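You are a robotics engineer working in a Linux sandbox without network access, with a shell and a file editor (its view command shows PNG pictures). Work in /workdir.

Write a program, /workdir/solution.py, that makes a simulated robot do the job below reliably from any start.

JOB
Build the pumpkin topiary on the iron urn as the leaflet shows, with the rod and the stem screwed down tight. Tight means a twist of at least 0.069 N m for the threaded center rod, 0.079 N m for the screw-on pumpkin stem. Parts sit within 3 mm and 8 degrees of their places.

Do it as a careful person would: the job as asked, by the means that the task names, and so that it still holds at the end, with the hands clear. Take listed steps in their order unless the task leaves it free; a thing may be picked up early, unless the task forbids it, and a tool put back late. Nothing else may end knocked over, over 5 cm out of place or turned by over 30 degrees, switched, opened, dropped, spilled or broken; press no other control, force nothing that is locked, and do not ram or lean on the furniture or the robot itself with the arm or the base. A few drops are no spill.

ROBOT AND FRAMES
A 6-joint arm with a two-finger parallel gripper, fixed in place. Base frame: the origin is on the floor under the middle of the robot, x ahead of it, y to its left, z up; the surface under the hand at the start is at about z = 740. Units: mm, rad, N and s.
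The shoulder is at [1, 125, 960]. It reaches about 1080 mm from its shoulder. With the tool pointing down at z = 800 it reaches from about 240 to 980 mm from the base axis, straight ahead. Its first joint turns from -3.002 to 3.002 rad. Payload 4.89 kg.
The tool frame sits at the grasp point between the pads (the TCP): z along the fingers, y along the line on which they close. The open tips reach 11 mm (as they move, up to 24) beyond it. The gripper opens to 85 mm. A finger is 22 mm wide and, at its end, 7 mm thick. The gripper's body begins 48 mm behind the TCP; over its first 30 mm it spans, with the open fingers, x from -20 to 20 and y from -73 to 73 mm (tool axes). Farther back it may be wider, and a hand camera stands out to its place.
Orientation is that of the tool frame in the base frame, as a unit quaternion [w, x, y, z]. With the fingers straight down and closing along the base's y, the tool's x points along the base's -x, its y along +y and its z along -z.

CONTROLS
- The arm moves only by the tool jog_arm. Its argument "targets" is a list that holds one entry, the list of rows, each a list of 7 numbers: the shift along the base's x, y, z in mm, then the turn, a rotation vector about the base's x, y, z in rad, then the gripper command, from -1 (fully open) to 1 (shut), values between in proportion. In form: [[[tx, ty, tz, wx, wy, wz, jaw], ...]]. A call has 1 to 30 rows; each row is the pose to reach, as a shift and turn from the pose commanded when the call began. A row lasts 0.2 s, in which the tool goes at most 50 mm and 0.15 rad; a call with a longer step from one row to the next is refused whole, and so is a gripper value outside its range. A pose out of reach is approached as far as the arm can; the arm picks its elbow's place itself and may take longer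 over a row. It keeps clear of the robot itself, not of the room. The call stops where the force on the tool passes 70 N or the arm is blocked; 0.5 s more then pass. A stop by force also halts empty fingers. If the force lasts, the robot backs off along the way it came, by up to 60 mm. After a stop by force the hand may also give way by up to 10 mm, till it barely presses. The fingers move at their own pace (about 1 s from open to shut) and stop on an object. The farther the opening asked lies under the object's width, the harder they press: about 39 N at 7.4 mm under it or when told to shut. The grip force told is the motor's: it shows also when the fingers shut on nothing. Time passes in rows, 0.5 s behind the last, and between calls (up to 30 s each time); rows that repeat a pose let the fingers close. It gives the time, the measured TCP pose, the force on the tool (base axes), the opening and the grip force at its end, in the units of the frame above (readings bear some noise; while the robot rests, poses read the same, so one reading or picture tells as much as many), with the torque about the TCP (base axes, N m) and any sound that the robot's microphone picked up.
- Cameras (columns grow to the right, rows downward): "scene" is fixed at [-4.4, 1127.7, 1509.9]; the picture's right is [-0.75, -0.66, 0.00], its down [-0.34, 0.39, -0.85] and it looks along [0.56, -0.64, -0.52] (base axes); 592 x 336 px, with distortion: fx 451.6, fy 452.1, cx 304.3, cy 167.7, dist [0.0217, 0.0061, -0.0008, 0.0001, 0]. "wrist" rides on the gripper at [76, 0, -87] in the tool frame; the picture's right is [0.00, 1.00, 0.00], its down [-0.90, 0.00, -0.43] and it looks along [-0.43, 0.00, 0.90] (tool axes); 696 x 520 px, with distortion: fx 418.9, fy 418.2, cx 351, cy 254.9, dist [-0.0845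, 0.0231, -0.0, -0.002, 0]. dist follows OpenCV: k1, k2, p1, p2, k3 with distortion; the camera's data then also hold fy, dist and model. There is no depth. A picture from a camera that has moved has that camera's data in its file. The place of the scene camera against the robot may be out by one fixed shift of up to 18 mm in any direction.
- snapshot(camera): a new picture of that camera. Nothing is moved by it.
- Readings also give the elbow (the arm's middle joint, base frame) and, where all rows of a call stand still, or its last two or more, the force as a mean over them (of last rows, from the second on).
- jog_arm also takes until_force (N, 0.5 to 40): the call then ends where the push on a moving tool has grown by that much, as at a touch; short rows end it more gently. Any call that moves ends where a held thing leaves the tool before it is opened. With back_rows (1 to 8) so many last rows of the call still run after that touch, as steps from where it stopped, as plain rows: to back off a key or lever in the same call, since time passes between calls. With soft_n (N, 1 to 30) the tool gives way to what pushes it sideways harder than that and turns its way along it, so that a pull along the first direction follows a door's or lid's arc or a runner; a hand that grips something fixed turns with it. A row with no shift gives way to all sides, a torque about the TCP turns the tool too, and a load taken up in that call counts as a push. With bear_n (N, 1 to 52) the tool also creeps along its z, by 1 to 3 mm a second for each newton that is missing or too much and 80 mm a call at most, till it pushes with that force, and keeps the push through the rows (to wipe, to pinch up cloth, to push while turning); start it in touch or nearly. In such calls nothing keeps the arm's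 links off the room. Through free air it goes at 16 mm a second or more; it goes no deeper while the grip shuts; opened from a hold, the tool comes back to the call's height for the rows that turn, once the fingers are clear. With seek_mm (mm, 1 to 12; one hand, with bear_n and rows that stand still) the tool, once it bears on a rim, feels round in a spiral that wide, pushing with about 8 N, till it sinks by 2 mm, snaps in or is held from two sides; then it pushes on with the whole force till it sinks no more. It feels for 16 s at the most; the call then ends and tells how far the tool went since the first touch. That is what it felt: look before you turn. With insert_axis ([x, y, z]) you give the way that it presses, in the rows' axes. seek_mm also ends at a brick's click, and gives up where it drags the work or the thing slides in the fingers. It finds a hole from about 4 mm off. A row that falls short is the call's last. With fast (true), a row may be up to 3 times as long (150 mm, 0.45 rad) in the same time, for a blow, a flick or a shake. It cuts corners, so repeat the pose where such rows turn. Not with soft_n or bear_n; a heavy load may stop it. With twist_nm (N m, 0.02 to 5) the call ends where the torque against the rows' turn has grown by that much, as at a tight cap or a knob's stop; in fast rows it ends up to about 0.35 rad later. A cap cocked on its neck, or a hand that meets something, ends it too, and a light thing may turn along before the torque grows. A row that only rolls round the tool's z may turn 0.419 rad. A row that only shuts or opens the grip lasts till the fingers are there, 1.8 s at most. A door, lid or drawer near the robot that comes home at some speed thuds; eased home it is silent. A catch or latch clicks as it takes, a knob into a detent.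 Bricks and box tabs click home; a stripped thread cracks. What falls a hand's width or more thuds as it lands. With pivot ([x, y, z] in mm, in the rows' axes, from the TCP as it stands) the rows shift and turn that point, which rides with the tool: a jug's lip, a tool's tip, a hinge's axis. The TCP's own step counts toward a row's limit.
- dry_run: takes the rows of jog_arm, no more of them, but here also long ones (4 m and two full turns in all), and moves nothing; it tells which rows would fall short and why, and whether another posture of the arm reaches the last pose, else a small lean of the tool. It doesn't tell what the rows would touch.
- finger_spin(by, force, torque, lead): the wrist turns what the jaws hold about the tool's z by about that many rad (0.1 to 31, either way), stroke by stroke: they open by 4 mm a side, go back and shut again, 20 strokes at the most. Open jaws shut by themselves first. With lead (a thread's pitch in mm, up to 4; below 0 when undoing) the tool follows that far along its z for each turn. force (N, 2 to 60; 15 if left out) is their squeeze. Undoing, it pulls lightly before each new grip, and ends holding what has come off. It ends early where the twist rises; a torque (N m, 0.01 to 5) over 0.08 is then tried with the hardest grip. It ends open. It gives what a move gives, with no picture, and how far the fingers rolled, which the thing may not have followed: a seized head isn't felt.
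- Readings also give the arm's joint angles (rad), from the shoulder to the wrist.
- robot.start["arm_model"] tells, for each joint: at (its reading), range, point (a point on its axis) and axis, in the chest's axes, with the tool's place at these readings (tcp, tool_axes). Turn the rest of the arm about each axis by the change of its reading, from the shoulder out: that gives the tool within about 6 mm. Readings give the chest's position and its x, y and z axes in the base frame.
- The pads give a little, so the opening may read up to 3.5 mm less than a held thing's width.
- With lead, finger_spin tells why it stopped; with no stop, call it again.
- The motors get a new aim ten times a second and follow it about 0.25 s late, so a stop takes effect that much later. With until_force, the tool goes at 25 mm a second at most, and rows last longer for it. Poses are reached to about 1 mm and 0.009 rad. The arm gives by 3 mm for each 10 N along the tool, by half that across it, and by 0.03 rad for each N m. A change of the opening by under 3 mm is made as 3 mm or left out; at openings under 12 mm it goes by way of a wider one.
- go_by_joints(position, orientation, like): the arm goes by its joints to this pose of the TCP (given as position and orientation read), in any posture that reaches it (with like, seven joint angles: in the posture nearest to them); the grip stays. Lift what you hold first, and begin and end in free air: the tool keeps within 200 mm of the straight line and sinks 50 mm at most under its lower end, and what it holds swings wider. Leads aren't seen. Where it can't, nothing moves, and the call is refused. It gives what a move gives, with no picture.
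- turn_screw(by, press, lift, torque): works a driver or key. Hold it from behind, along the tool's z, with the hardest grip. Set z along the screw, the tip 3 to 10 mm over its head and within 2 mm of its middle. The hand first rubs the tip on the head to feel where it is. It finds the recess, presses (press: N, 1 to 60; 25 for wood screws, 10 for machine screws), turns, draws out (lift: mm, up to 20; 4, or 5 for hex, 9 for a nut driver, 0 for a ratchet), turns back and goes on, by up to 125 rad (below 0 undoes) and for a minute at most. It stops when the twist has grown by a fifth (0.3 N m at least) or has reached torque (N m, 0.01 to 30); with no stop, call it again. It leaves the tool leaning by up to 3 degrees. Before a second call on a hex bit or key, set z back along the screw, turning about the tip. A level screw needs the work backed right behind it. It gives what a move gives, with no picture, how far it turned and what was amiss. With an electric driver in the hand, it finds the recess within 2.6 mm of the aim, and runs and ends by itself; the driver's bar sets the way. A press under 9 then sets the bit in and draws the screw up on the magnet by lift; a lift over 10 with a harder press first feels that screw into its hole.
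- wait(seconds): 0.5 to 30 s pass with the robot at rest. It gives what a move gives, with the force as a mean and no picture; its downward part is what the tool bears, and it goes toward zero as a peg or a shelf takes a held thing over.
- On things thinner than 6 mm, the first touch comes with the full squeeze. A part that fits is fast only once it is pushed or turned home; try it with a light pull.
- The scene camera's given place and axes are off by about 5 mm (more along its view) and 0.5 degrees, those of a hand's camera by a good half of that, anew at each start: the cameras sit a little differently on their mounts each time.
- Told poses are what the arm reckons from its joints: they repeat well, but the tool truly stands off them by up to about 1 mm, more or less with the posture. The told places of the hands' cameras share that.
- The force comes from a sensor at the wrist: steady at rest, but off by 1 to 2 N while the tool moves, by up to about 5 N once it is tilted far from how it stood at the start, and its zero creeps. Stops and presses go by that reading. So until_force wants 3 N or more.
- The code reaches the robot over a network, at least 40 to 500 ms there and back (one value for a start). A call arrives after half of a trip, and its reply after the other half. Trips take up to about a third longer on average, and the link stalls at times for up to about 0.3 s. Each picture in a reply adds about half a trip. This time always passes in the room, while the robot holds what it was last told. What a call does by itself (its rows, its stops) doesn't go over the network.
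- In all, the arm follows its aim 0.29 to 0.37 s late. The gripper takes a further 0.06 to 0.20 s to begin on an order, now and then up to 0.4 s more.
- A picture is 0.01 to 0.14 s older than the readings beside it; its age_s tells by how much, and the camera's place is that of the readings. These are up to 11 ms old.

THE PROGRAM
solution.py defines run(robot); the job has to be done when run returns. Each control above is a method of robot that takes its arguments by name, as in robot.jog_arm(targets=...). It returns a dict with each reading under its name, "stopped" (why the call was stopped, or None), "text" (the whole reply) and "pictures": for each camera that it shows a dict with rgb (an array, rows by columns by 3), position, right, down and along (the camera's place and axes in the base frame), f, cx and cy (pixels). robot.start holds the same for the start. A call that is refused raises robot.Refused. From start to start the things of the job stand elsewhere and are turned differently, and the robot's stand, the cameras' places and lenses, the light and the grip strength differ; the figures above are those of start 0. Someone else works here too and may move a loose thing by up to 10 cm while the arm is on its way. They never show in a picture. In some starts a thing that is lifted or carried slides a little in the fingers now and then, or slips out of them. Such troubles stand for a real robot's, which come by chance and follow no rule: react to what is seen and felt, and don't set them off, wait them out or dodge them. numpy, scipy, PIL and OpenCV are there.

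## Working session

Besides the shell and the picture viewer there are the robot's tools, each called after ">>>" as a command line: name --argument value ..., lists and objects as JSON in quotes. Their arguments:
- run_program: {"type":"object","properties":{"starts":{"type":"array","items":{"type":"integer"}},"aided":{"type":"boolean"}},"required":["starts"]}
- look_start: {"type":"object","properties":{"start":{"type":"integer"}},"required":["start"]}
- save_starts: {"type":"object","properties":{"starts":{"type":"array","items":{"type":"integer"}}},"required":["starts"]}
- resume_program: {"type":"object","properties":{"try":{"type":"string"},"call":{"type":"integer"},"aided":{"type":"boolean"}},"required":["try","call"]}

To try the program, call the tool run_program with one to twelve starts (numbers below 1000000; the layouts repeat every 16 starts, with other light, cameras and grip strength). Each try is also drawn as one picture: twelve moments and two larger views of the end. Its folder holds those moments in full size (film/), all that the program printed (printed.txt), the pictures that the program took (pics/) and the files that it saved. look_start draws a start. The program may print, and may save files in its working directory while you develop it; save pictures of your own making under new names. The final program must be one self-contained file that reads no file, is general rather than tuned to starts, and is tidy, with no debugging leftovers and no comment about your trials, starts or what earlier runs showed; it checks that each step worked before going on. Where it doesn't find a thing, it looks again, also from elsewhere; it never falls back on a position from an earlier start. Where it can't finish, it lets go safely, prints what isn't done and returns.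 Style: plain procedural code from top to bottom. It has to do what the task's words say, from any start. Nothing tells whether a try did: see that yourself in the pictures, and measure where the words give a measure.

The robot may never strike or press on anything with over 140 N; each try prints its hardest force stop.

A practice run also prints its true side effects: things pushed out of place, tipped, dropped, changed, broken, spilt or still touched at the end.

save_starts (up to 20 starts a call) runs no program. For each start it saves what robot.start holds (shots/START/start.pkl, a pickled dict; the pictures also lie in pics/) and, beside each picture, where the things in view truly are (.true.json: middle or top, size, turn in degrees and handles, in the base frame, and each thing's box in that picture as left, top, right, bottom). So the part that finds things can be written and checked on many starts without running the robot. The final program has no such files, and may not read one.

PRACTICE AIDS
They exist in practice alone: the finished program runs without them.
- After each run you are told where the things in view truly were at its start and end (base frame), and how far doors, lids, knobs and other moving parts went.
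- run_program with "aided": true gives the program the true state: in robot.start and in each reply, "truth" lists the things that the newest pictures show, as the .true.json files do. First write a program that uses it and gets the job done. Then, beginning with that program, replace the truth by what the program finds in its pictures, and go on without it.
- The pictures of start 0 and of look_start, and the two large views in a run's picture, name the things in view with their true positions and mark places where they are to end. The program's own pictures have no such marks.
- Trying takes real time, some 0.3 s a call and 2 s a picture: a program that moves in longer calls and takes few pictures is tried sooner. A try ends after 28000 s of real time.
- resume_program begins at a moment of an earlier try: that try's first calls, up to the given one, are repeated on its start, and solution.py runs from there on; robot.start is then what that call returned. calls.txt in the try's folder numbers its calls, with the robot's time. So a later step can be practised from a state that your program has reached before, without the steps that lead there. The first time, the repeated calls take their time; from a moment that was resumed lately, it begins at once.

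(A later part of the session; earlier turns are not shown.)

>>> run_program --starts '[32,33,34,35,36,37,39,40]' --aided true

```text
start 32: the program ran to its end; ended at 647 s after 323 calls; force stops 0; side effects: none; picture: runs/030_start32/film.png
truly, at the start (base frame, mm): cast iron urn middle [655.0, 389.0, 780.0], turned 179.0 degrees; large orange stacking pumpkin middle [715.0, 553.0, 762.0], turned -163.0 degrees; green leaf collar middle [711.0, 74.0, 744.0], turned -53.0 degrees; medium white stacking pumpkin middle [854.0, 77.0, 759.0], turned 33.0 degrees; red leaf collar middle [816.0, 498.0, 744.0], turned -83.0 degrees; small blue stacking pumpkin middle [687.0, 664.0, 756.0], turned -15.0 degrees; threaded center rod middle [739.0, 191.0, 815.0], turned -96.0 degrees; screw-on pumpkin stem middle [563.0, 254.0, 750.0], turned -100.0 degrees; rod holder middle [739.0, 191.0, 757.0], turned -96.0 degrees
truly, at the end (base frame, mm): cast iron urn middle [655.0, 389.0, 780.0], turned 179.0 degrees; large orange stacking pumpkin middle [656.0, 389.0, 834.0], turned -142.0 degrees; green leaf collar middle [655.0, 389.0, 860.0], turned -47.0 degrees; medium white stacking pumpkin middle [655.0, 389.0, 884.0], turned 44.0 degrees; red leaf collar middle [656.0, 388.0, 907.0], turned -36.0 degrees; small blue stacking pumpkin middle [655.0, 389.0, 928.0], turned 174.0 degrees; screw-on pumpkin stem middle [655.0, 389.0, 966.0], turned 69.0 degrees; rod holder middle [739.0, 191.0, 757.0], turned -96.0 degrees
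[30] setback: the center rod did not come up
[34] setback: the center rod is not between the pads
[38] setback: the center rod is not between the pads
[42] setback: the center rod is not between the pads
[221] setback: the red collar did not come up
[258] setback: stopped on the way (dropped)
[297] setback: stopped on the way (dropped)

start 33: the program ran to its end; ended at 833 s after 389 calls; force stops 0; side effects: none; picture: runs/030_start33/film.png
truly, at the start (base frame, mm): cast iron urn middle [624.0, 531.0, 780.0], turned 105.0 degrees; large orange stacking pumpkin middle [817.0, 699.0, 762.0], turned -25.0 degrees; green leaf collar middle [774.0, 480.0, 744.0], turned 58.0 degrees; medium white stacking pumpkin middle [809.0, 269.0, 759.0], turned -163.0 degrees; red leaf collar middle [565.0, 308.0, 744.0], turned -50.0 degrees; small blue stacking pumpkin middle [759.0, 578.0, 756.0], turned -75.0 degrees; threaded center rod middle [720.0, 287.0, 815.0], turned -71.0 degrees; screw-on pumpkin stem middle [648.0, 437.0, 750.0], turned -147.0 degrees; rod holder middle [720.0, 287.0, 757.0], turned -71.0 degrees
truly, at the end (base frame, mm): cast iron urn middle [624.0, 530.0, 780.0], turned 105.0 degrees; large orange stacking pumpkin middle [624.0, 531.0, 834.0], turned 48.0 degrees; green leaf collar middle [624.0, 530.0, 860.0], turned 91.0 degrees; medium white stacking pumpkin middle [625.0, 530.0, 884.0], turned -143.0 degrees; red leaf collar middle [625.0, 530.0, 907.0], turned 7.0 degrees; small blue stacking pumpkin middle [624.0, 530.0, 928.0], turned -16.0 degrees; screw-on pumpkin stem middle [624.0, 530.0, 966.0], turned 8.0 degrees
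[28] setback: the center rod did not come up
[131] setback: stopped on the way (dropped)
[231] setback: the white pumpkin did not come up
[265] setback: the red collar did not come up
[304] setback: stopped on the way (dropped)
[361] setback: stopped on the way (dropped)

start 34: the program ran to its end; ended at 742 s after 390 calls; force stops 0; side effects: none; picture: runs/030_start34/film.png
truly, at the start (base frame, mm): cast iron urn middle [719.0, -323.0, 780.0], turned 177.0 degrees; large orange stacking pumpkin middle [922.0, -162.0, 762.0], turned 139.0 degrees; green leaf collar middle [494.0, -522.0, 744.0], turned 52.0 degrees; medium white stacking pumpkin middle [668.0, -624.0, 759.0], turned 42.0 degrees; red leaf collar middle [575.0, -260.0, 744.0], turned -127.0 degrees; small blue stacking pumpkin middle [658.0, -185.0, 756.0], turned -99.0 degrees; threaded center rod middle [673.0, -466.0, 815.0], turned -136.0 degrees; screw-on pumpkin stem middle [509.0, -400.0, 750.0], turned 0.0 degrees
truly, at the end (base frame, mm): cast iron urn middle [719.0, -322.0, 780.0], turned 176.0 degrees; large orange stacking pumpkin middle [718.0, -322.0, 834.0], turned 123.0 degrees; green leaf collar middle [718.0, -322.0, 860.0], turned 91.0 degrees; medium white stacking pumpkin middle [718.0, -322.0, 884.0], turned 21.0 degrees; red leaf collar middle [719.0, -323.0, 907.0], turned -76.0 degrees; small blue stacking pumpkin middle [718.0, -323.0, 928.0], turned -123.0 degrees; screw-on pumpkin stem middle [719.0, -322.0, 966.0], turned 150.0 degrees; rod holder middle [673.0, -466.0, 757.0], turned -136.0 degrees; topiary leaflet middle [976.0, -451.0, 873.0], turned -130.0 degrees
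[28] setback: the center rod did not come up
[32] setback: the center rod is not between the pads
[36] setback: the center rod is not between the pads
[40] setback: the center rod is not between the pads
[159] setback: the orange pumpkin did not come up
[195] setback: the green collar did not come up
[255] setback: stopped on the way (dropped)
[327] setback: stopped on the way (dropped)
[364] setback: stopped on the way (dropped)

start 35: the program ran to its end; ended at 712 s after 361 calls; force stops 0; side effects: none; picture: runs/030_start35/film.png
truly, at the start (base frame, mm): cast iron urn middle [511.0, 432.0, 780.0], turned -122.0 degrees; large orange stacking pumpkin middle [622.0, 570.0, 762.0], turned -142.0 degrees; green leaf collar middle [637.0, 172.0, 744.0], turned 16.0 degrees; medium white stacking pumpkin middle [548.0, 270.0, 759.0], turned -80.0 degrees; red leaf collar middle [833.0, 620.0, 744.0], turned 35.0 degrees; small blue stacking pumpkin middle [673.0, 387.0, 756.0], turned -108.0 degrees; threaded center rod middle [689.0, 266.0, 815.0], turned -97.0 degrees; screw-on pumpkin stem middle [531.0, 165.0, 750.0], turned -61.0 degrees; rod holder middle [689.0, 266.0, 757.0], turned -97.0 degrees
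truly, at the end (base frame, mm): cast iron urn middle [510.0, 432.0, 780.0], turned -122.0 degrees; large orange stacking pumpkin middle [510.0, 432.0, 834.0], turned -107.0 degrees; green leaf collar middle [511.0, 432.0, 860.0], turned 30.0 degrees; medium white stacking pumpkin middle [511.0, 432.0, 884.0], turned -113.0 degrees; red leaf collar middle [511.0, 432.0, 907.0], turned 165.0 degrees; small blue stacking pumpkin middle [510.0, 432.0, 928.0], turned -155.0 degrees; screw-on pumpkin stem middle [510.0, 432.0, 966.0], turned -52.0 degrees; rod holder middle [689.0, 266.0, 757.0], turned -97.0 degrees
[28] setback: stopped on the way (dropped)
[165] setback: stopped on the way (dropped)
[204] setback: stopped on the way (dropped)
[262] setback: the red collar did not come up
[298] setback: the blue pumpkin did not come up
[333] setback: stopped on the way (dropped)

start 36: the program ran to its end; ended at 1021 s after 666 calls; force stops 0; side effects: topiary large broken; picture: runs/030_start36/film.png
truly, at the start (base frame, mm): cast iron urn middle [524.0, 262.0, 780.0], turned -111.0 degrees; large orange stacking pumpkin middle [633.0, 563.0, 762.0], turned 40.0 degrees; green leaf collar middle [674.0, -2.0, 744.0], turned 133.0 degrees; medium white stacking pumpkin middle [757.0, 286.0, 759.0], turned -68.0 degrees; red leaf collar middle [675.0, 316.0, 744.0], turned 108.0 degrees; small blue stacking pumpkin middle [611.0, 464.0, 756.0], turned -52.0 degrees; threaded center rod middle [752.0, 132.0, 815.0], turned -110.0 degrees; screw-on pumpkin stem middle [605.0, 111.0, 750.0], turned 89.0 degrees
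truly, at the end (base frame, mm): cast iron urn middle [524.0, 262.0, 780.0], turned -111.0 degrees; large orange stacking pumpkin middle [-8995.0, 8480.0, -60008.0], turned -157.0 degrees; green leaf collar middle [674.0, -2.0, 744.0], turned 133.0 degrees; medium white stacking pumpkin middle [757.0, 286.0, 759.0], turned -68.0 degrees; red leaf collar middle [675.0, 316.0, 744.0], turned 108.0 degrees; small blue stacking pumpkin middle [701.0, 408.0, 756.0], turned -161.0 degrees; threaded center rod middle [524.0, 262.0, 882.0], turned -24.0 degrees; screw-on pumpkin stem middle [605.0, 111.0, 750.0], turned 89.0 degrees
[27] setback: the center rod did not come up
[31] setback: the center rod is not between the pads
[35] setback: the center rod is not between the pads
[39] setback: the center rod is not between the pads
[147] setback: stopped on the way (dropped)
[204] setback: not found: orange pumpkin
[263] setback: not found: orange pumpkin
[321] setback: not found: orange pumpkin
[378] setback: not found: orange pumpkin
[434] setback: not found: orange pumpkin
[489] setback: not found: orange pumpkin
[546] setback: not found: orange pumpkin
[604] setback: not found: orange pumpkin
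[662] setback: not found: orange pumpkin
[666] not done: orange pumpkin, green collar, white pumpkin, red collar, blue pumpkin, stem

start 37: the program ran to its end; ended at 764 s after 373 calls; force stops 0; side effects: none; picture: runs/030_start37/film.png
truly, at the start (base frame, mm): cast iron urn middle [823.0, 343.0, 780.0], turned 171.0 degrees; large orange stacking pumpkin middle [714.0, 529.0, 762.0], turned -99.0 degrees; green leaf collar middle [701.0, 362.0, 744.0], turned -170.0 degrees; medium white stacking pumpkin middle [711.0, 65.0, 759.0], turned -41.0 degrees; red leaf collar middle [638.0, 199.0, 744.0], turned -96.0 degrees; small blue stacking pumpkin middle [728.0, 270.0, 756.0], turned -98.0 degrees; threaded center rod middle [868.0, 174.0, 815.0], turned -91.0 degrees; screw-on pumpkin stem middle [942.0, 240.0, 750.0], turned -77.0 degrees
truly, at the end (base frame, mm): cast iron urn middle [823.0, 343.0, 780.0], turned 170.0 degrees; large orange stacking pumpkin middle [822.0, 343.0, 834.0], turned -114.0 degrees; green leaf collar middle [823.0, 344.0, 860.0], turned -155.0 degrees; medium white stacking pumpkin middle [823.0, 344.0, 884.0], turned 42.0 degrees; red leaf collar middle [823.0, 343.0, 907.0], turned -34.0 degrees; small blue stacking pumpkin middle [823.0, 343.0, 928.0], turned -53.0 degrees; screw-on pumpkin stem middle [823.0, 343.0, 966.0], turned -164.0 degrees; topiary leaflet middle [1085.0, 335.0, 873.0], turned -91.0 degrees; rod holder middle [868.0, 174.0, 757.0], turned -91.0 degrees
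[28] setback: the center rod did not come up
[32] setback: the center rod is not between the pads
[36] setback: the center rod is not between the pads
[40] setback: the center rod is not between the pads
[161] setback: the orange pumpkin did not come up
[224] setback: stopped on the way (dropped)
[259] setback: the red collar is not between the pads
[276] setback: stopped on the way (dropped)
[320] setback: stopped on the way (dropped)

start 39: the program ran to its end; ended at 659 s after 324 calls; force stops 0; side effects: none; picture: runs/030_start39/film.png
truly, at the start (base frame, mm): cast iron urn middle [647.0, 196.0, 780.0], turned -159.0 degrees; large orange stacking pumpkin middle [811.0, 337.0, 762.0], turned -76.0 degrees; green leaf collar middle [640.0, 379.0, 744.0], turned 10.0 degrees; medium white stacking pumpkin middle [819.0, 573.0, 759.0], turned -123.0 degrees; red leaf collar middle [866.0, 433.0, 744.0], turned -138.0 degrees; small blue stacking pumpkin middle [710.0, 596.0, 756.0], turned 115.0 degrees; threaded center rod middle [803.0, 190.0, 815.0], turned -83.0 degrees; screw-on pumpkin stem middle [897.0, 349.0, 750.0], turned 22.0 degrees; rod holder middle [803.0, 190.0, 757.0], turned -83.0 degrees
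truly, at the end (base frame, mm): cast iron urn middle [647.0, 197.0, 780.0], turned -159.0 degrees; large orange stacking pumpkin middle [648.0, 197.0, 834.0], turned -67.0 degrees; green leaf collar middle [648.0, 196.0, 860.0], turned 46.0 degrees; medium white stacking pumpkin middle [648.0, 196.0, 884.0], turned -158.0 degrees; red leaf collar middle [648.0, 197.0, 907.0], turned -153.0 degrees; small blue stacking pumpkin middle [648.0, 197.0, 928.0], turned -169.0 degrees; screw-on pumpkin stem middle [647.0, 197.0, 966.0], turned 35.0 degrees; rod holder middle [803.0, 190.0, 757.0], turned -83.0 degrees
[117] setback: stopped on the way (dropped)
[167] setback: stopped on the way (dropped)
[204] setback: stopped on the way (dropped)
[240] setback: stopped on the way (dropped)

start 40: the program ran to its end; ended at 842 s after 449 calls; force stops 0; side effects: none; picture: runs/030_start40/film.png
truly, at the start (base frame, mm): cast iron urn middle [541.0, 303.0, 780.0], turned -65.0 degrees; large orange stacking pumpkin middle [857.0, 665.0, 762.0], turned 163.0 degrees; green leaf collar middle [491.0, 181.0, 744.0], turned 110.0 degrees; medium white stacking pumpkin middle [706.0, 130.0, 759.0], turned -18.0 degrees; red leaf collar middle [748.0, 607.0, 744.0], turned 128.0 degrees; small blue stacking pumpkin middle [566.0, 428.0, 756.0], turned 65.0 degrees; threaded center rod middle [800.0, 388.0, 815.0], turned -101.0 degrees; screw-on pumpkin stem middle [800.0, 238.0, 750.0], turned 94.0 degrees
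truly, at the end (base frame, mm): cast iron urn middle [540.0, 304.0, 780.0], turned -64.0 degrees; large orange stacking pumpkin middle [540.0, 304.0, 834.0], turned 17.0 degrees; green leaf collar middle [540.0, 304.0, 860.0], turned 106.0 degrees; medium white stacking pumpkin middle [540.0, 303.0, 884.0], turned 30.0 degrees; red leaf collar middle [540.0, 304.0, 907.0], turned -123.0 degrees; small blue stacking pumpkin middle [540.0, 304.0, 928.0], turned 105.0 degrees; screw-on pumpkin stem middle [540.0, 304.0, 966.0], turned 10.0 degrees
[28] setback: the center rod did not come up
[135] setback: the orange pumpkin did not come up
[178] setback: stopped on the way (dropped)
[192] setback: stopped on the way (dropped)
[237] setback: the white pumpkin could not be taken
[269] setback: the white pumpkin sits askew in the fingers
[273] setback: the white pumpkin sits askew in the fingers
[310] setback: the red collar did not come up
[345] setback: the blue pumpkin did not come up
[388] setback: stopped on the way (dropped)
```

```bash
cd /workdir && sed -n 4,24p runs/030_start32/trace.txt | cut -c1-200; echo; grep -A3 DROP runs/030_start36/trace.txt | tail -5| cut -c1-250; echo;  awk '/DROP white/{f=1} /mount \(.white/{f=0} f' runs/030_start40/trace.txt | grep -v 'raised\|find_urn' | cut -c1-190
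```

```text
  [25] t40 sight_again ('rod', (([739.04, 191.03, 815.5 ]), ([0., 0., 1.]), (0.9465648854961832), 'err [0.04 0.03 0.5 ] tilt 0'))
  DROP rod 2 [739.2, 191.3, 899.7] {'name': 'threaded center rod', 'centre': [739.0, 191.0, 815.0], 'size': [12.0, 12.0, 141.0], 'yaw': -96.0, 'tilt': 0, 'foot_top_z': [745.0, 886.0]}
  [30] take raised Setback('the center rod did not come up')
  [30] mount raised Setback('the center rod did not come up')
setback: the center rod did not come up
  [34] t56 find_urn ((0.8), ([655.35, 388.97, 740.  ]), 'err [ 0.35 -0.03  0.  ] tilt 0')
  [34] check_hold raised Setback('the center rod is not between the pads')
  [34] carry_over raised Setback('the center rod is not between the pads')
  [34] mount raised Setback('the center rod is not between the pads')
setback: the center rod is not between the pads
  [38] t60 find_urn ((0.4), ([655.32, 389.19, 740.  ]), 'err [0.32 0.19 0.  ] tilt 0')
  [38] check_hold raised Setback('the center rod is not between the pads')
  [38] carry_over raised Setback('the center rod is not between the pads')
  [38] mount raised Setback('the center rod is not between the pads')
setback: the center rod is not between the pads
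  [42] t65 find_urn ((0.4), ([655.4 , 389.35, 740.  ]), 'err [0.4  0.35 0.  ] tilt 0')
  [42] check_hold raised Setback('the center rod is not between the pads')
  [42] carry_over raised Setback('the center rod is not between the pads')
  [42] mount raised Setback('the center rod is not between the pads')
setback: the center rod is not between the pads
     foot over seat [-177.56  161.11  -77.41]

--
  DROP orange 9 [524.0, 422.5, 986.3] {'name': 'large orange stacking pumpkin', 'centre': [-8995.0, 8480.0, -60008.0], 'size': [58.0, 58.0, 44.0], 'yaw': -157.0, 'tilt': 111, 'foot_top_z': [-60051.0, -59965.0]}
  [147] carry_over raised Setback('stopped on the way (dropped)')
  [147] mount raised Setback('stopped on the way (dropped)')
setback: stopped on the way (dropped)

  DROP white 4 [663.0, 175.8, 948.3] {'name': 'medium white stacking pumpkin', 'centre': [810.0, 107.0, 765.0], 'size': [50.0, 50.0, 38.0], 'yaw': 100.0, 'tilt': 90, 'foot_top_z': [732.0, 79
setback: stopped on the way (dropped)
     foot over seat [ 122.17 -125.89   57.34]
  [200] t423 search (['white'], ([803.92, 102.36, 740.  ]))
  [204] t431 sight_again ('white', (([811.  , 107.31, 765.  ]), ([-0.99,  0.14,  0.  ]), (0.6447368421052632), 'err [1.   0.31 0.  ] tilt 90'))
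  [204] t431 take ('white', False, 'h-171 t-42', 71.6, None)
  [210] t441 search (['white'], ([829.82, 104.69, 740.  ]))
  [210] t441 sight_again ('white', None)
  [210] t441 take ('white', False, 'h172 t-42', 71.6, None)
  [214] t448 sight_again ('white', (([811.33, 107.29, 765.  ]), ([-0.97,  0.26,  0.  ]), (0.6266666666666667), 'err [1.33 0.29 0.  ] tilt 90'))
  [214] t448 take ('white', False, 'h-171 t-42', 71.6, None)
  [220] t458 search (['white'], ([829.68, 102.37, 740.  ]))
  [220] t458 sight_again ('white', None)
  [220] t458 take ('white', False, 'h165 t-42', 71.6, None)
  [224] t465 sight_again ('white', (([811.05, 107.25, 765.  ]), ([-0.98,  0.21,  0.  ]), (0.6423748211731044), 'err [1.05 0.25 0.  ] tilt 90'))
  [224] t465 take ('white', False, 'h-171 t-42', 71.6, None)
  [230] t474 search (['white'], ([829.63, 103.27, 740.  ]))
  [230] t474 sight_again ('white', None)
  [230] t474 take ('white', False, 'h168 t-42', 71.6, None)
  [234] t482 sight_again ('white', (([811.31, 107.34, 765.  ]), ([-0.96,  0.28,  0.  ]), (0.6222595986544485), 'err [1.31 0.34 0.  ] tilt 90'))
  [234] t482 take ('white', False, 'h-171 t-42', 71.6, None)
  [237] t485 sight_again ('white', (([811.26, 106.62, 765.  ]), ([-0.99, -0.16,  0.  ]), (0.96), 'err [ 1.26 -0.38  0.  ] tilt 90'))
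  [237] t485 take ('white', False, 'h163 t-42', 71.6, None)
setback: the white pumpkin could not be taken
  [243] t494 sight_again ('white', (([811.44, 107.27, 765.  ]), ([-0.97,  0.26,  0.  ]), (0.6231401288030202), 'err [1.44 0.27 0.  ] tilt 90'))
  [243] t494 take ('white', False, 'h-171 t-42', 72.4, None)
  [249] t503 search (['white'], ([829.8 , 102.37, 740.  ]))
  [249] t503 sight_again ('white', None)
  [249] t503 take ('white', False, 'h165 t-42', 72.4, None)
  [256] t516 search (['white'], ([827.68, 110.81, 740.  ]))
  [256] t516 sight_again ('white', None)
  [256] t516 take ('white', False, 'h-171 t-42', 72.4, None)
  [260] t524 sight_again ('white', (([811.46, 107.46, 765.  ]), ([-0.96,  0.27,  0.  ]), (0.6204577968526467), 'err [1.46 0.46 0.  ] tilt 90'))
  [260] t524 take ('white', False, 'h-171 t-42', 72.4, None)
  [263] t527 sight_again ('white', (([811.62, 106.78, 765.  ]), ([-0.89,  0.45,  0.  ]), (0.6291402953586498), 'err [ 1.62 -0.22  0.  ] tilt 90'))
  [267] t535 take ('white', True, 'h164 t-42', 52.4, (([-14.58,   0.  ,  20.35]), ([ 0.74,  0.  , -0.67])))
setback: the white pumpkin sits askew in the fingers
setback: the white pumpkin sits askew in the fingers
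      [278] t554 stopped in row 9: TOUCH [629.0, 171.1, 769.3] F [-3.1, 0.4, -1.4] T -0.13
     foot over seat [  85.11 -127.98 -120.14]
  [280] t557 put_down h135 t48
  [283] t559 sight_again ('white', (([635.69, 184.61, 759.  ]), ([0., 0., 1.]), (0.9761904761904762), 'err [-0.31  0.61  0.  ] tilt 0'))
  [283] t559 take ('white', False, 'h140 t41', 71.6, None)
  [286] t562 sight_again ('white', (([635.87, 184.87, 759.  ]), ([0., 0., 1.]), (0.976063829787234), 'err [-0.13  0.87  0.  ] tilt 0'))
  [290] t570 take ('white', True, 'h135 t41', 49.6, (([-13.17,  -0.  ,  22.49]), ([ 0.66, -0.  , -0.75])))
  [292] t572 check_hold ((1.2), ([-0.78,  0.06,  0.9 ]), ([ 0.66,  0.  , -0.75]), 'err [ 0.24  0.27 -0.68] tilt 11')
  [294] t574 check_hold ((0.1), ([-0.7 ,  0.03,  0.9 ]), ([ 0.66,  0.  , -0.75]), 'err [-0.09  0.31 -0.85] tilt 0')
  [295] t576 carry_over ('white', 'h150 t41')
      [296] t579 stopped in row 14: TOUCH [543.9, 300.9, 963.3] F [-1.6, 0.6, -3.0] T -0.06
      [299] t587 stopped in row 10: TOUCH [543.7, 300.8, 890.7] F [-1.4, 0.9, -1.6] T 0.0
     foot over seat [-0.69  0.36 -1.04]
```

```bash
cd /workdir && ls && wc -l src/* && cat mk.sh && cat src/00_head.py src/10_arm.py
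```

```text
b1.py
b2.py
b3.py
cal4.pkl
cam0.py
col0.py
dev.py
dev2.py
e1.py
ed.py
kin0.py
lib0.py
mk.sh
mkx.sh
mont.py
pics
runs
shots
solution.py
src
src_v1
start0
t1.py
t2.py
t3.py
t4.py
t5.py
t_cal.py
t_calls.py
t_coarse.py
t_dist.py
t_fit.py
t_mask.py
t_shape.py
t_shape2.py
t_shape3.py
t_sum.py
t_twist.py
v
x_aid.py
x_base.py
x_cal.py
x_drop.py
x_log.py
x_prof.py
x_stem1.py
x_stem2.py
x_tol.py
  106 src/00_head.py
   88 src/10_arm.py
  232 src/20_plan.py
  121 src/30_see.py
  154 src/32_fit.py
   68 src/35_room.py
  290 src/38_look.py
  299 src/50_handle.py
  275 src/60_build.py
 1633 total
#!/bin/bash
cd /workdir; cat src/*.py > solution.py; [ "$1" = final ] || cat x_log.py >> solution.py; python3 -m pyflakes solution.py 2>/dev/null | head; python3 -c "import solution"
"""Builds the pumpkin topiary: rod, three pumpkins with two leaf collars between them, stem.

Units are mm, rad, N and N m. A part's pose is its foot (the middle of its underside) and
its axis (from the foot to the top). A tool pose is a position p and a rotation matrix R.
"""
from types import SimpleNamespace

import cv2
import numpy as np
from scipy.ndimage import gaussian_filter1d, map_coordinates
from scipy.optimize import least_squares
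from scipy.sparse.csgraph import dijkstra
from scipy.spatial import ConvexHull
from scipy.spatial.transform import Rotation

UP = np.array([0.0, 0.0, 1.0])
HEADINGS = np.radians(np.arange(0, 360, 5))
TABLE_Z = 740.0
CAMERA_MOUNT = np.array([76.0, 0.0, -87.0])  # the hand camera's place in the tool frame

# Radius and height of each thing.
SIZE = {
    "urn": (46.0, 80.0), "holder": (42.0, 35.0), "rod": (6.0, 141.0), "stem": (12.5, 32.0),
    "orange": (29.0, 44.0), "green": (29.0, 9.0), "white": (25.0, 38.0),
    "red": (26.0, 9.0), "blue": (21.0, 32.0),
}
NAME = {
    "urn": "iron urn", "holder": "rod holder", "rod": "center rod", "stem": "stem",
    "orange": "orange pumpkin", "green": "green collar", "white": "white pumpkin",
    "red": "red collar", "blue": "blue pumpkin",
}
STACK = ("orange", "green", "white", "red", "blue")  # the leaflet's steps 3 to 7
COLLARS = ("green", "red")
PARTS = ("rod", *STACK, "stem")  # in the leaflet's order
# How high over the urn's foot each part's foot ends.
SEAT_HEIGHT = {"rod": 72.0, "orange": 72.0, "green": 116.0, "white": 125.0, "red": 163.0, "blue": 172.0, "stem": 204.0}

# What the program has found out and last commanded.
state = SimpleNamespace()


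class Setback(Exception):
    """A step did not go as planned; it may be tried again."""


# ---------------------------------------------------------------- geometry

def unit(v):
    return v / np.linalg.norm(v, axis=-1, keepdims=True)


def level(angle):
    """The horizontal unit vector(s) with this heading."""
    angle = np.asarray(angle, float)
    return np.stack([np.cos(angle), np.sin(angle), np.zeros_like(angle)], -1)


def dot(a, b):
    return (a * b).sum(-1)


def turn_matrix(vector):
    return Rotation.from_rotvec(vector).as_matrix()


def turn_vector(matrix):
    return Rotation.from_matrix(matrix).as_rotvec()


def lean(heading, tilt):
    """Tool rotation(s) with level jaws and the camera's side toward heading.

    The fingers point tilt off straight down, toward heading: a positive tilt puts the
    camera above the hand.
    """
    heading, tilt = np.broadcast_arrays(np.asarray(heading, float), np.asarray(tilt, float))
    ahead, c, s = level(heading), np.cos(tilt)[..., None], np.sin(tilt)[..., None]
    x, z = c * ahead + s * UP, s * ahead - c * UP
    return np.stack([x, np.cross(z, x), z], -1)


def on_table(xy, height=0.0):
    return np.array([xy[0], xy[1], TABLE_Z + height])


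def heading_of(v):
    return np.arctan2(v[..., 1], v[..., 0])


def pose_at(foot, axis=UP):
    return SimpleNamespace(foot=np.array(foot, float), axis=axis)


def middle_of(name, pose):
    return pose.foot + SIZE[name][1] / 2 * pose.axis


def is_upright(pose):
    """Whether the part stands on its foot or on its top."""
    return abs(pose.axis[2]) > 0.9


def turned_over(name, pose):
    return pose_at(pose.foot + SIZE[name][1] * pose.axis, -pose.axis)


# ---------------------------------------------------------------- the arm and the hand

JOINT_LOW = np.array([-2.9, -1.2, 0.16, 0.2, 0.45, -2.92])
JOINT_HIGH = np.array([2.9, 1.85, 2.75, 4.2, 2.6, 2.92])
FULL_OPENING = 85.2
PAD_HALF_WIDTH = 11.0


def read_arm(start):
    """The first axis' place and the link lengths, from the robot's own description."""
    model = start["arm_model"]
    point, axis = np.array(model["point"]), np.array(model["axis"])
    upper, fore = (np.linalg.norm(np.cross(point[b] - point[a], axis[1])) for a, b in ((1, 3), (3, 4)))
    return SimpleNamespace(
        base=point[0] + np.round(start["chest position"]), upper=upper, fore=fore,
        side=(point[5] - point[0]) @ axis[1], link=(point[5] - point[6]) @ axis[5],
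        hand=(np.array(model["tcp"]) - point[5]) @ axis[6])


def forward(q):
    """For joint angles q: the tool pose, the elbow, the forearm's end and the wrist's corner."""
    arm = state.arm
    swing, shoulder, elbow, pitch, yaw, roll = (q[..., i, None] for i in range(6))
    ahead = level(swing[..., 0])
    left = np.cross(UP, ahead)
    bend = shoulder + elbow
    at_elbow = arm.base + arm.upper * (np.sin(shoulder) * ahead + np.cos(shoulder) * UP)
    fore_end = at_elbow + arm.fore * (np.sin(bend) * ahead + np.cos(bend) * UP)
    link = np.cos(bend - pitch) * ahead - np.sin(bend - pitch) * UP
    corner = fore_end + arm.side * left
    z = np.cos(yaw) * left + np.sin(yaw) * np.cross(left, link)
    x = -np.cos(roll) * link - np.sin(roll) * np.cross(z, link)
    p = corner + arm.link * link + arm.hand * z
    return p, np.stack([x, np.cross(z, x), z], -1), at_elbow, fore_end, corner


def inverse(p, R):
    """Elbow-up joint angles for tool pose(s), and how far each is from a joint's limit."""
    arm = state.arm
    z = R[..., 2]
    wrist = p - arm.hand * z - arm.base
    radius = np.maximum(np.hypot(wrist[..., 0], wrist[..., 1]), arm.side)
    swing = np.arctan2(wrist[..., 1], wrist[..., 0]) - np.arcsin(arm.side / radius)
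    ahead = level(swing)
    left = np.cross(UP, ahead)
    link = unit(np.cross(z, left) + 1e-9)
    fore_end = wrist - arm.link * link
    out, up = dot(fore_end, ahead), fore_end[..., 2]
    cosine = (out ** 2 + up ** 2 - arm.upper ** 2 - arm.fore ** 2) / (2 * arm.upper * arm.fore)
    elbow = np.arccos(np.clip(cosine, -1, 1))
    shoulder = np.arctan2(out, up) - np.arctan2(arm.fore * np.sin(elbow), arm.upper + arm.fore * np.cos(elbow))
    pitch = shoulder + elbow + np.arctan2(link[..., 2], dot(link, ahead))
    yaw = np.arccos(np.clip(dot(z, left), -1, 1))
    roll = np.arctan2(-dot(R[..., 0], np.cross(z, link)), -dot(R[..., 0], link))
    q = np.stack(np.broadcast_arrays(swing, shoulder, elbow, pitch, yaw, roll), -1)
    return q, np.minimum(q - JOINT_LOW, JOINT_HIGH - q).min(-1)


def tip_reach(opening):
    """How far the fingertips reach beyond the TCP; they swing on links 57 mm long."""
    return np.sqrt(57.15 ** 2 - (opening / 2 - 5.8) ** 2) - 32.8


def hand_balls(opening):
    """The hand as balls (x, y, z, radius) in the tool frame."""
    tip, half = tip_reach(opening), opening / 2
    balls = [(0, 0, z, 40) for z in range(-135, -280, -28)]
    balls += [(0, y, -70, 22) for y in (-20, 0, 20)] + [(0, 0, -112, 40)]
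    balls += [(-41, y, z, 16) for y in (-7, 7) for z in (-90, -103)]
    balls += [(81, 0, -98, 21), (55, 0, -111, 10)]
    for side in (-1, 1):
        balls += [(x, side * (half + 4), tip - back, 4.5) for x in (-7, 7) for back in (4, 15, 26)]
        balls += [(0, side * (half + 12), tip - 42, 17), (0, side * (half * 0.6 + 31), -50, 19),
                  (0, side * (half * 0.4 + 37), -72, 19)]
    return np.array(balls, float)


def part_balls(name, foot, axis):
    """A part as balls."""
    radius, height = SIZE[name]
    if height > 2 * radius:
        steps = np.linspace(radius, height - radius, 1 + int(height / radius / 1.5))
        return np.array([[*(foot + s * axis), radius] for s in steps])
    across = unit(np.cross(axis, np.eye(3)[np.argmin(np.abs(axis))]))
    rim = turn_matrix(np.outer(np.arange(12) * np.pi / 6, axis)) @ across * (radius - height / 2)
    return np.column_stack([foot + axis * height / 2 + rim, np.full(12, height / 2)])
```

```bash
cd /workdir && cat src/50_handle.py
```

```text
# ---------------------------------------------------------------- gripping and carrying

# For each part: its width between the pads, how far from its foot it is held, and the least,
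# best and greatest tilt of the hand when it goes onto the urn. The pumpkins and collars need
# a tilt, so that the rod passes the hand's body and camera.
GRIP = {
    "rod": (12.0, 104.0, (-50, 0, 56)), "stem": (16.5, 26.5, (-52, 50, 57)),
    "orange": (58.0, 22.0, (49, 50, 58)), "green": (58.0, 4.5, (34, 41, 58)), "white": (50.0, 19.0, (34, 41, 58)),
    "red": (52.0, 4.5, (34, 41, 58)), "blue": (42.0, 16.0, (34, 41, 58)),
}
GRIP_TILTS = np.radians([-42, -35, -28, -20, -10, 0, 10, 20, 28, 35, 41, 46, 50, 57])
JAW_ROOM = 22.0  # how much wider than a part the jaws are as they go round it
LIFT = 60.0
HOVER = 12.0  # how far a part's foot stays over the tip that it is to go onto


def grip_at(point, width, R):
    """Where the TCP goes to hold this point near the ends of the pads, clear of the table."""
    tip = tip_reach(width)
    p = point - R[..., 2] * (tip - 13)
    lowest = p[..., 2] + R[..., 2, 2] * tip - np.abs(R[..., 2, 0]) * PAD_HALF_WIDTH
    return p + np.maximum(TABLE_Z + 1.8 - lowest, 0)[..., None] * UP


def grip_place(name, pose, R):
    width, along = GRIP[name][:2]
    return grip_at(pose.foot + along * pose.axis, width, R)


def in_tool(pose, p, R):
    return pose_at((pose.foot - p) @ R, pose.axis @ R)


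def upright_tilt(axis):
    """The hand's tilt at which a part with this axis in the tool frame stands upright."""
    return np.arctan2(axis[..., 0], -axis[..., 2])


def stand_up(in_hand, R):
    """The tool rotation(s) next to R in which the held part stands upright."""
    return turn_matrix(np.cross(R @ in_hand.axis, UP)) @ R


def mounting_places(name, in_hand, R):
    """The TCP's places with the part on its seat, over the tip, and higher still."""
    tip = state.things["urn"].foot + UP * (SIZE["urn"][1] if name == "rod" else SEAT_HEIGHT["rod"] + SIZE["rod"][1])
    over = tip + HOVER * UP - R @ in_hand.foot
    return seat_of(name) - R @ in_hand.foot, over, over + 20 * UP


def free_turns(free):
    """For each heading, how far the hand can turn clockwise through free ones."""
    steps = np.cumprod([np.roll(free, k) for k in range(len(free))], 0).sum(0)
    return (steps - 1) * HEADINGS[1]


def choose_mounting(name, in_hand):
    """The best tool rotation for putting the part on the urn when it is held this way, or None."""
    least, _, greatest = np.radians(GRIP[name][2])
    tilt = upright_tilt(in_hand.axis)
    if not least - 0.06 < tilt < greatest + 0.06:
        return None
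    R = stand_up(in_hand, lean(HEADINGS, tilt))
    below = [part for part in ("urn", *PARTS) if part != "rod" or name in ("rod", "stem")]
    gap, cost = rate_poses(mounting_places(name, in_hand, R), R, hand_balls(GRIP[name][0] + 10),
                           [part for part in below if part in ("urn", name, *state.mounted)])
    free = gap > 5
    if name not in STACK:
        cost = cost - 10 * np.minimum(free_turns(free), FIRST_TURN)
    return R[np.argmax(np.where(free, np.minimum(gap, 25) - cost, -np.inf))] if free.any() else None


def choose_grip(name, pose, to_mount):
    """The best tool rotation for taking the part, or None; to_mount asks that it can be mounted so."""
    headings = HEADINGS if is_upright(pose) else heading_of(pose.axis) + np.array([0, np.pi])
    heading, tilt = (a.ravel() for a in np.meshgrid(headings, GRIP_TILTS))
    R = lean(heading, tilt)
    least, best, greatest = np.radians(GRIP[name][2])
    upright = upright_tilt(pose.axis @ R)
    usable = (least < upright) & (upright < greatest) | (not to_mount)
    if name in COLLARS or (name == "rod" and not is_upright(pose)):  # these don't show well from low down
        usable &= tilt >= 0
    R, tilt, upright = R[usable], tilt[usable], upright[usable]
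    if not len(R):
        return None
    p = grip_place(name, pose, R)
    gap, cost = rate_poses([p, p + LIFT * UP], R, hand_balls(min(GRIP[name][0] + JAW_ROOM, FULL_OPENING)), [name])
    if to_mount:
        dislike = np.minimum(np.abs(upright - best), 0.5)
    else:
        dislike = 0.3 * np.abs(tilt) + 3 * (name != "rod") * np.maximum(np.abs(upright) - 0.9, 0)
    score = np.where(gap > 5, np.minimum(gap, 25) - cost - 30 * dislike, -np.inf)
    while np.isfinite(score.max()):
        i = np.argmax(score)
        if not to_mount or choose_mounting(name, in_tool(pose, p[i], R[i])) is not None:
            return R[i]
        score[np.abs(upright - upright[i]) < 0.01] = -np.inf
    return None


def can_take_in_turn(name, pose, to_mount):
    """Whether the part can be taken from this pose once the parts before it are mounted."""
    things, mounted = state.things, state.mounted
    state.mounted = list(PARTS[:PARTS.index(name)])
    state.things = things | {part: pose_at(seat_of(part)) for part in state.mounted}
    R = choose_grip(name, pose, to_mount)
    state.things, state.mounted = things, mounted
    return R is not None


def rise(height):
    """Goes straight up, as far as the arm reaches."""
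    p, R = tool_pose()
    while height > 5 and inverse(p + height * UP, R)[1] < -0.05:
        height -= 10
    return line(p + height * UP)


def check_grip(name):
    if abs(state.reply["opening"] - GRIP[name][0]) > 5:
        raise Setback(f"the {NAME[name]} is not between the pads")


def sight_again(name):
    """The part's pose in a new picture; if it has gone, looks for it and gives None."""
    known = state.things[name]
    view = look()
    note_things(view)
    pose = sight(view, name)
    if pose is None:
        del state.things[name]
        search([name], on_table(known.foot))
        return None
    if name in MOUTH and pose.axis @ known.axis < -0.5:  # a pumpkin's ends are alike
        pose = turned_over(name, pose)
    if name in COLLARS and name in state.handled and is_overturned(view, name, pose):
        pose = turned_over(name, pose)
    note(name, pose)
    return pose


def note_held(name, pose):
    """Notes that the jaws have shut on the part, which centres it between them."""
    taken = in_tool(pose, *tool_pose())
    taken = pose_at(taken.foot * [1, 0, 1], unit(taken.axis * [1, 0, 1]))
    state.held = SimpleNamespace(name=name, foot=taken.foot, axis=taken.axis, taken=taken, setbacks=0)
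    state.handled.add(name)
    del state.things[name]


def take(name, R):
    """Grips the part with this tool rotation and lifts it; False if it wasn't where it had been seen."""
    planned = state.things[name]
    set_jaws(GRIP[name][0] + JAW_ROOM)
    travel(grip_place(name, planned, R) + LIFT * UP, R)
    pose = sight_again(name)
    if pose is None or np.linalg.norm(pose.foot - planned.foot) > 6 or pose.axis @ planned.axis < 0.98:
        return False
    R = turn_matrix(UP * np.cross(planned.axis, pose.axis)[2]) @ R
    p = grip_place(name, pose, R)
    line(p + (LIFT - 8) * UP, R)
    if line(p, R, step=5, until_force=6):
        raise Setback(f"the hand met something on its way down to the {NAME[name]}")
    set_jaws(0)
    check_grip(name)
    note_held(name, pose)
    if rise(LIFT):
        raise Setback(f"the {NAME[name]} did not come up")
    return True


def check_hold(view):
    """Measures how the part sits in the fingers now, and tells how far its foot has shifted."""
    held = state.held
    check_grip(held.name)
    p, R = tool_pose()
    shifts, turns = np.diag([3.0, 0.7, 3.0]) @ R.T, np.diag([0.015, 0.04, 0.015]) @ R.T
    pose = max((fit(view, held.name, held_pose(held.taken), shifts, turns, reach) for reach in (5, 14)),
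               key=lambda pose: pose.match)
    if pose.match < 0.55:
        raise Setback(f"the {NAME[held.name]} sits askew in the fingers")
    now = in_tool(pose, p, R)
    shift = np.linalg.norm(now.foot - held.foot)
    held.foot, held.axis = now.foot, now.axis
    return shift


def free_spots(name, near):
    """Places on the table with room round them, nearest first."""
    spots = GRID[::9, ::9].reshape(-1, 3)
    edges = state.table_edges
    radius = np.linalg.norm(spots[:, :2] - state.arm.base[:2], axis=1)
    room = np.minimum(-(spots[:, :2] @ edges[:, :2].T + edges[:, 2]).max(1) - 30, leaflet_gap(spots) - 30)
    for other in state.things:
        for x, y, post_radius, _ in posts(other):
            room = np.minimum(room, np.hypot(spots[:, 0] - x, spots[:, 1] - y) - post_radius)
    spots = spots[(room > max(SIZE[name][0], SIZE[name][1] / 2) + 45) & (radius > 380) & (radius < 800)]
    return spots[np.argsort(np.linalg.norm(spots - near, axis=1))]


def release():
    set_jaws(state.reply["opening"] + 16)
    state.held = None


def put_down():
    """Sets the held part on open table: the rod on its side, the others as upright as the hand can tilt."""
    held, name = state.held, state.held.name
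    hand, part = hand_balls(state.reply["opening"] + 16), part_balls(name, held.foot, held.axis)
    wanted = upright_tilt(held.axis)
    if name == "rod":
        wanted -= np.copysign(np.pi / 2, wanted)
    tilts = np.linspace(np.clip(wanted, -1.0, 1.0), 0, 30)
    part_low, hand_low = ((balls[:, :3] @ lean(0, tilts)[:, 2].T - balls[:, 3:]).min(0) for balls in (part, hand[hand[:, 2] < -30]))
    first = np.argmax(hand_low > part_low + 9)
    R = lean(HEADINGS[::3], tilts[first])
    middles = R @ middle_of(name, held)
    spots = free_spots(name, on_table(tool_pose()[0]))
    for choosy, spot in [(True, spot) for spot in spots[:40]] + [(False, spot) for spot in spots]:
        poses = [lying_pose(name, spot, heading) if name == "rod" else pose_at(spot) for heading in heading_of(R @ held.axis)]
        p = spot - middles * [1, 1, 0] - part_low[first] * UP
        gap, cost = rate_poses([p, p + LIFT * UP], R, hand, [name])
        options = [i for i in np.argsort(cost - np.minimum(gap, 25)) if gap[i] > 8][:8 if name == "rod" else 1]
        best = next((i for i in options if not choosy or can_take_in_turn(name, poses[i], True)), None)
        if best is not None:
            break
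    else:
        raise Setback(f"no room to put the {NAME[name]} down")
    travel(p[best] + LIFT * UP, R[best])
    if not line(p[best] + 14 * UP, R[best], step=5, until_force=5):
        line(p[best] - 8 * UP, R[best], step=1.5, until_force=3.5)
    release()
    note(name, poses[best])
    rise(LIFT)


def locate(name):
    if name not in state.things:
        search([name], scene_hints().get(name, on_table(tool_pose()[0])))
    return state.things[name]


def pull_clear(name):
    """Takes a part that lies against something wherever the fingers find room, and sets it down in the open."""
    above = viewpoint(middle_of(name, state.things[name]), 280)
    if above is None:
        raise Setback(f"the {NAME[name]} is out of reach")
    set_jaws(FULL_OPENING)
    travel(*above)
    pose = sight_again(name)
    if pose is None:
        return
    middle, away = middle_of(name, pose), room_round(name, pose)[1]
    if name == "rod":
        width, headings, offsets = GRIP[name][0], heading_of(pose.axis) + np.array([0, np.pi]), np.arange(-56, 46, 20)
    else:
        width, headings, offsets = max(2 * SIZE[name][0], SIZE[name][1]), HEADINGS, [0]
    heading, tilt, offset = (a.ravel() for a in np.meshgrid(headings, GRIP_TILTS, offsets))
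    R = lean(heading, tilt)
    p = grip_at(middle + offset[:, None] * pose.axis, width, R)
    gap, cost = rate_poses([p, p + LIFT * UP], R, hand_balls(width + 18), [name])
    best = np.argmax(np.minimum(gap, 15) - 0.3 * cost - 6 * np.abs(tilt) - 0.08 * np.abs(offset) + state.random.normal(0, 1, len(R)))
    if gap[best] < -8:
        raise Setback(f"the {NAME[name]} is out of reach")
    p, R = p[best], R[best]
    set_jaws(width + 18)
    travel(p + LIFT * UP, R)
    line(p, R, step=3, until_force=4)
    if tool_pose()[0][2] > p[2] + 18 or set_jaws(0) < 5:
        raise Setback(f"the fingers did not get round the {NAME[name]}")
    note_held(name, pose if name == "rod" else pose_at(on_table(middle)))
    line(tool_pose()[0] + 14 * away + 8 * UP, step=3, until_force=5)
    if rise(LIFT):
        raise Setback(f"the {NAME[name]} did not come up")
    put_down()


def shift_part(name):
    """Takes the part in any grip and sets it down in a handier place."""
    pose = state.things[name]
    R = None if may_lean(name, pose) else choose_grip(name, pose, False)
    if R is None:
        pull_clear(name)
    elif take(name, R):
        put_down()


def fetch(name):
    """Takes the part in a grip in which it can be mounted."""
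    for _ in range(8):
        pose = locate(name)
        R = None if may_lean(name, pose) else choose_grip(name, pose, True)
        if R is None:
            shift_part(name)
        elif take(name, R):
            return
    raise Setback(f"the {NAME[name]} could not be taken")
```

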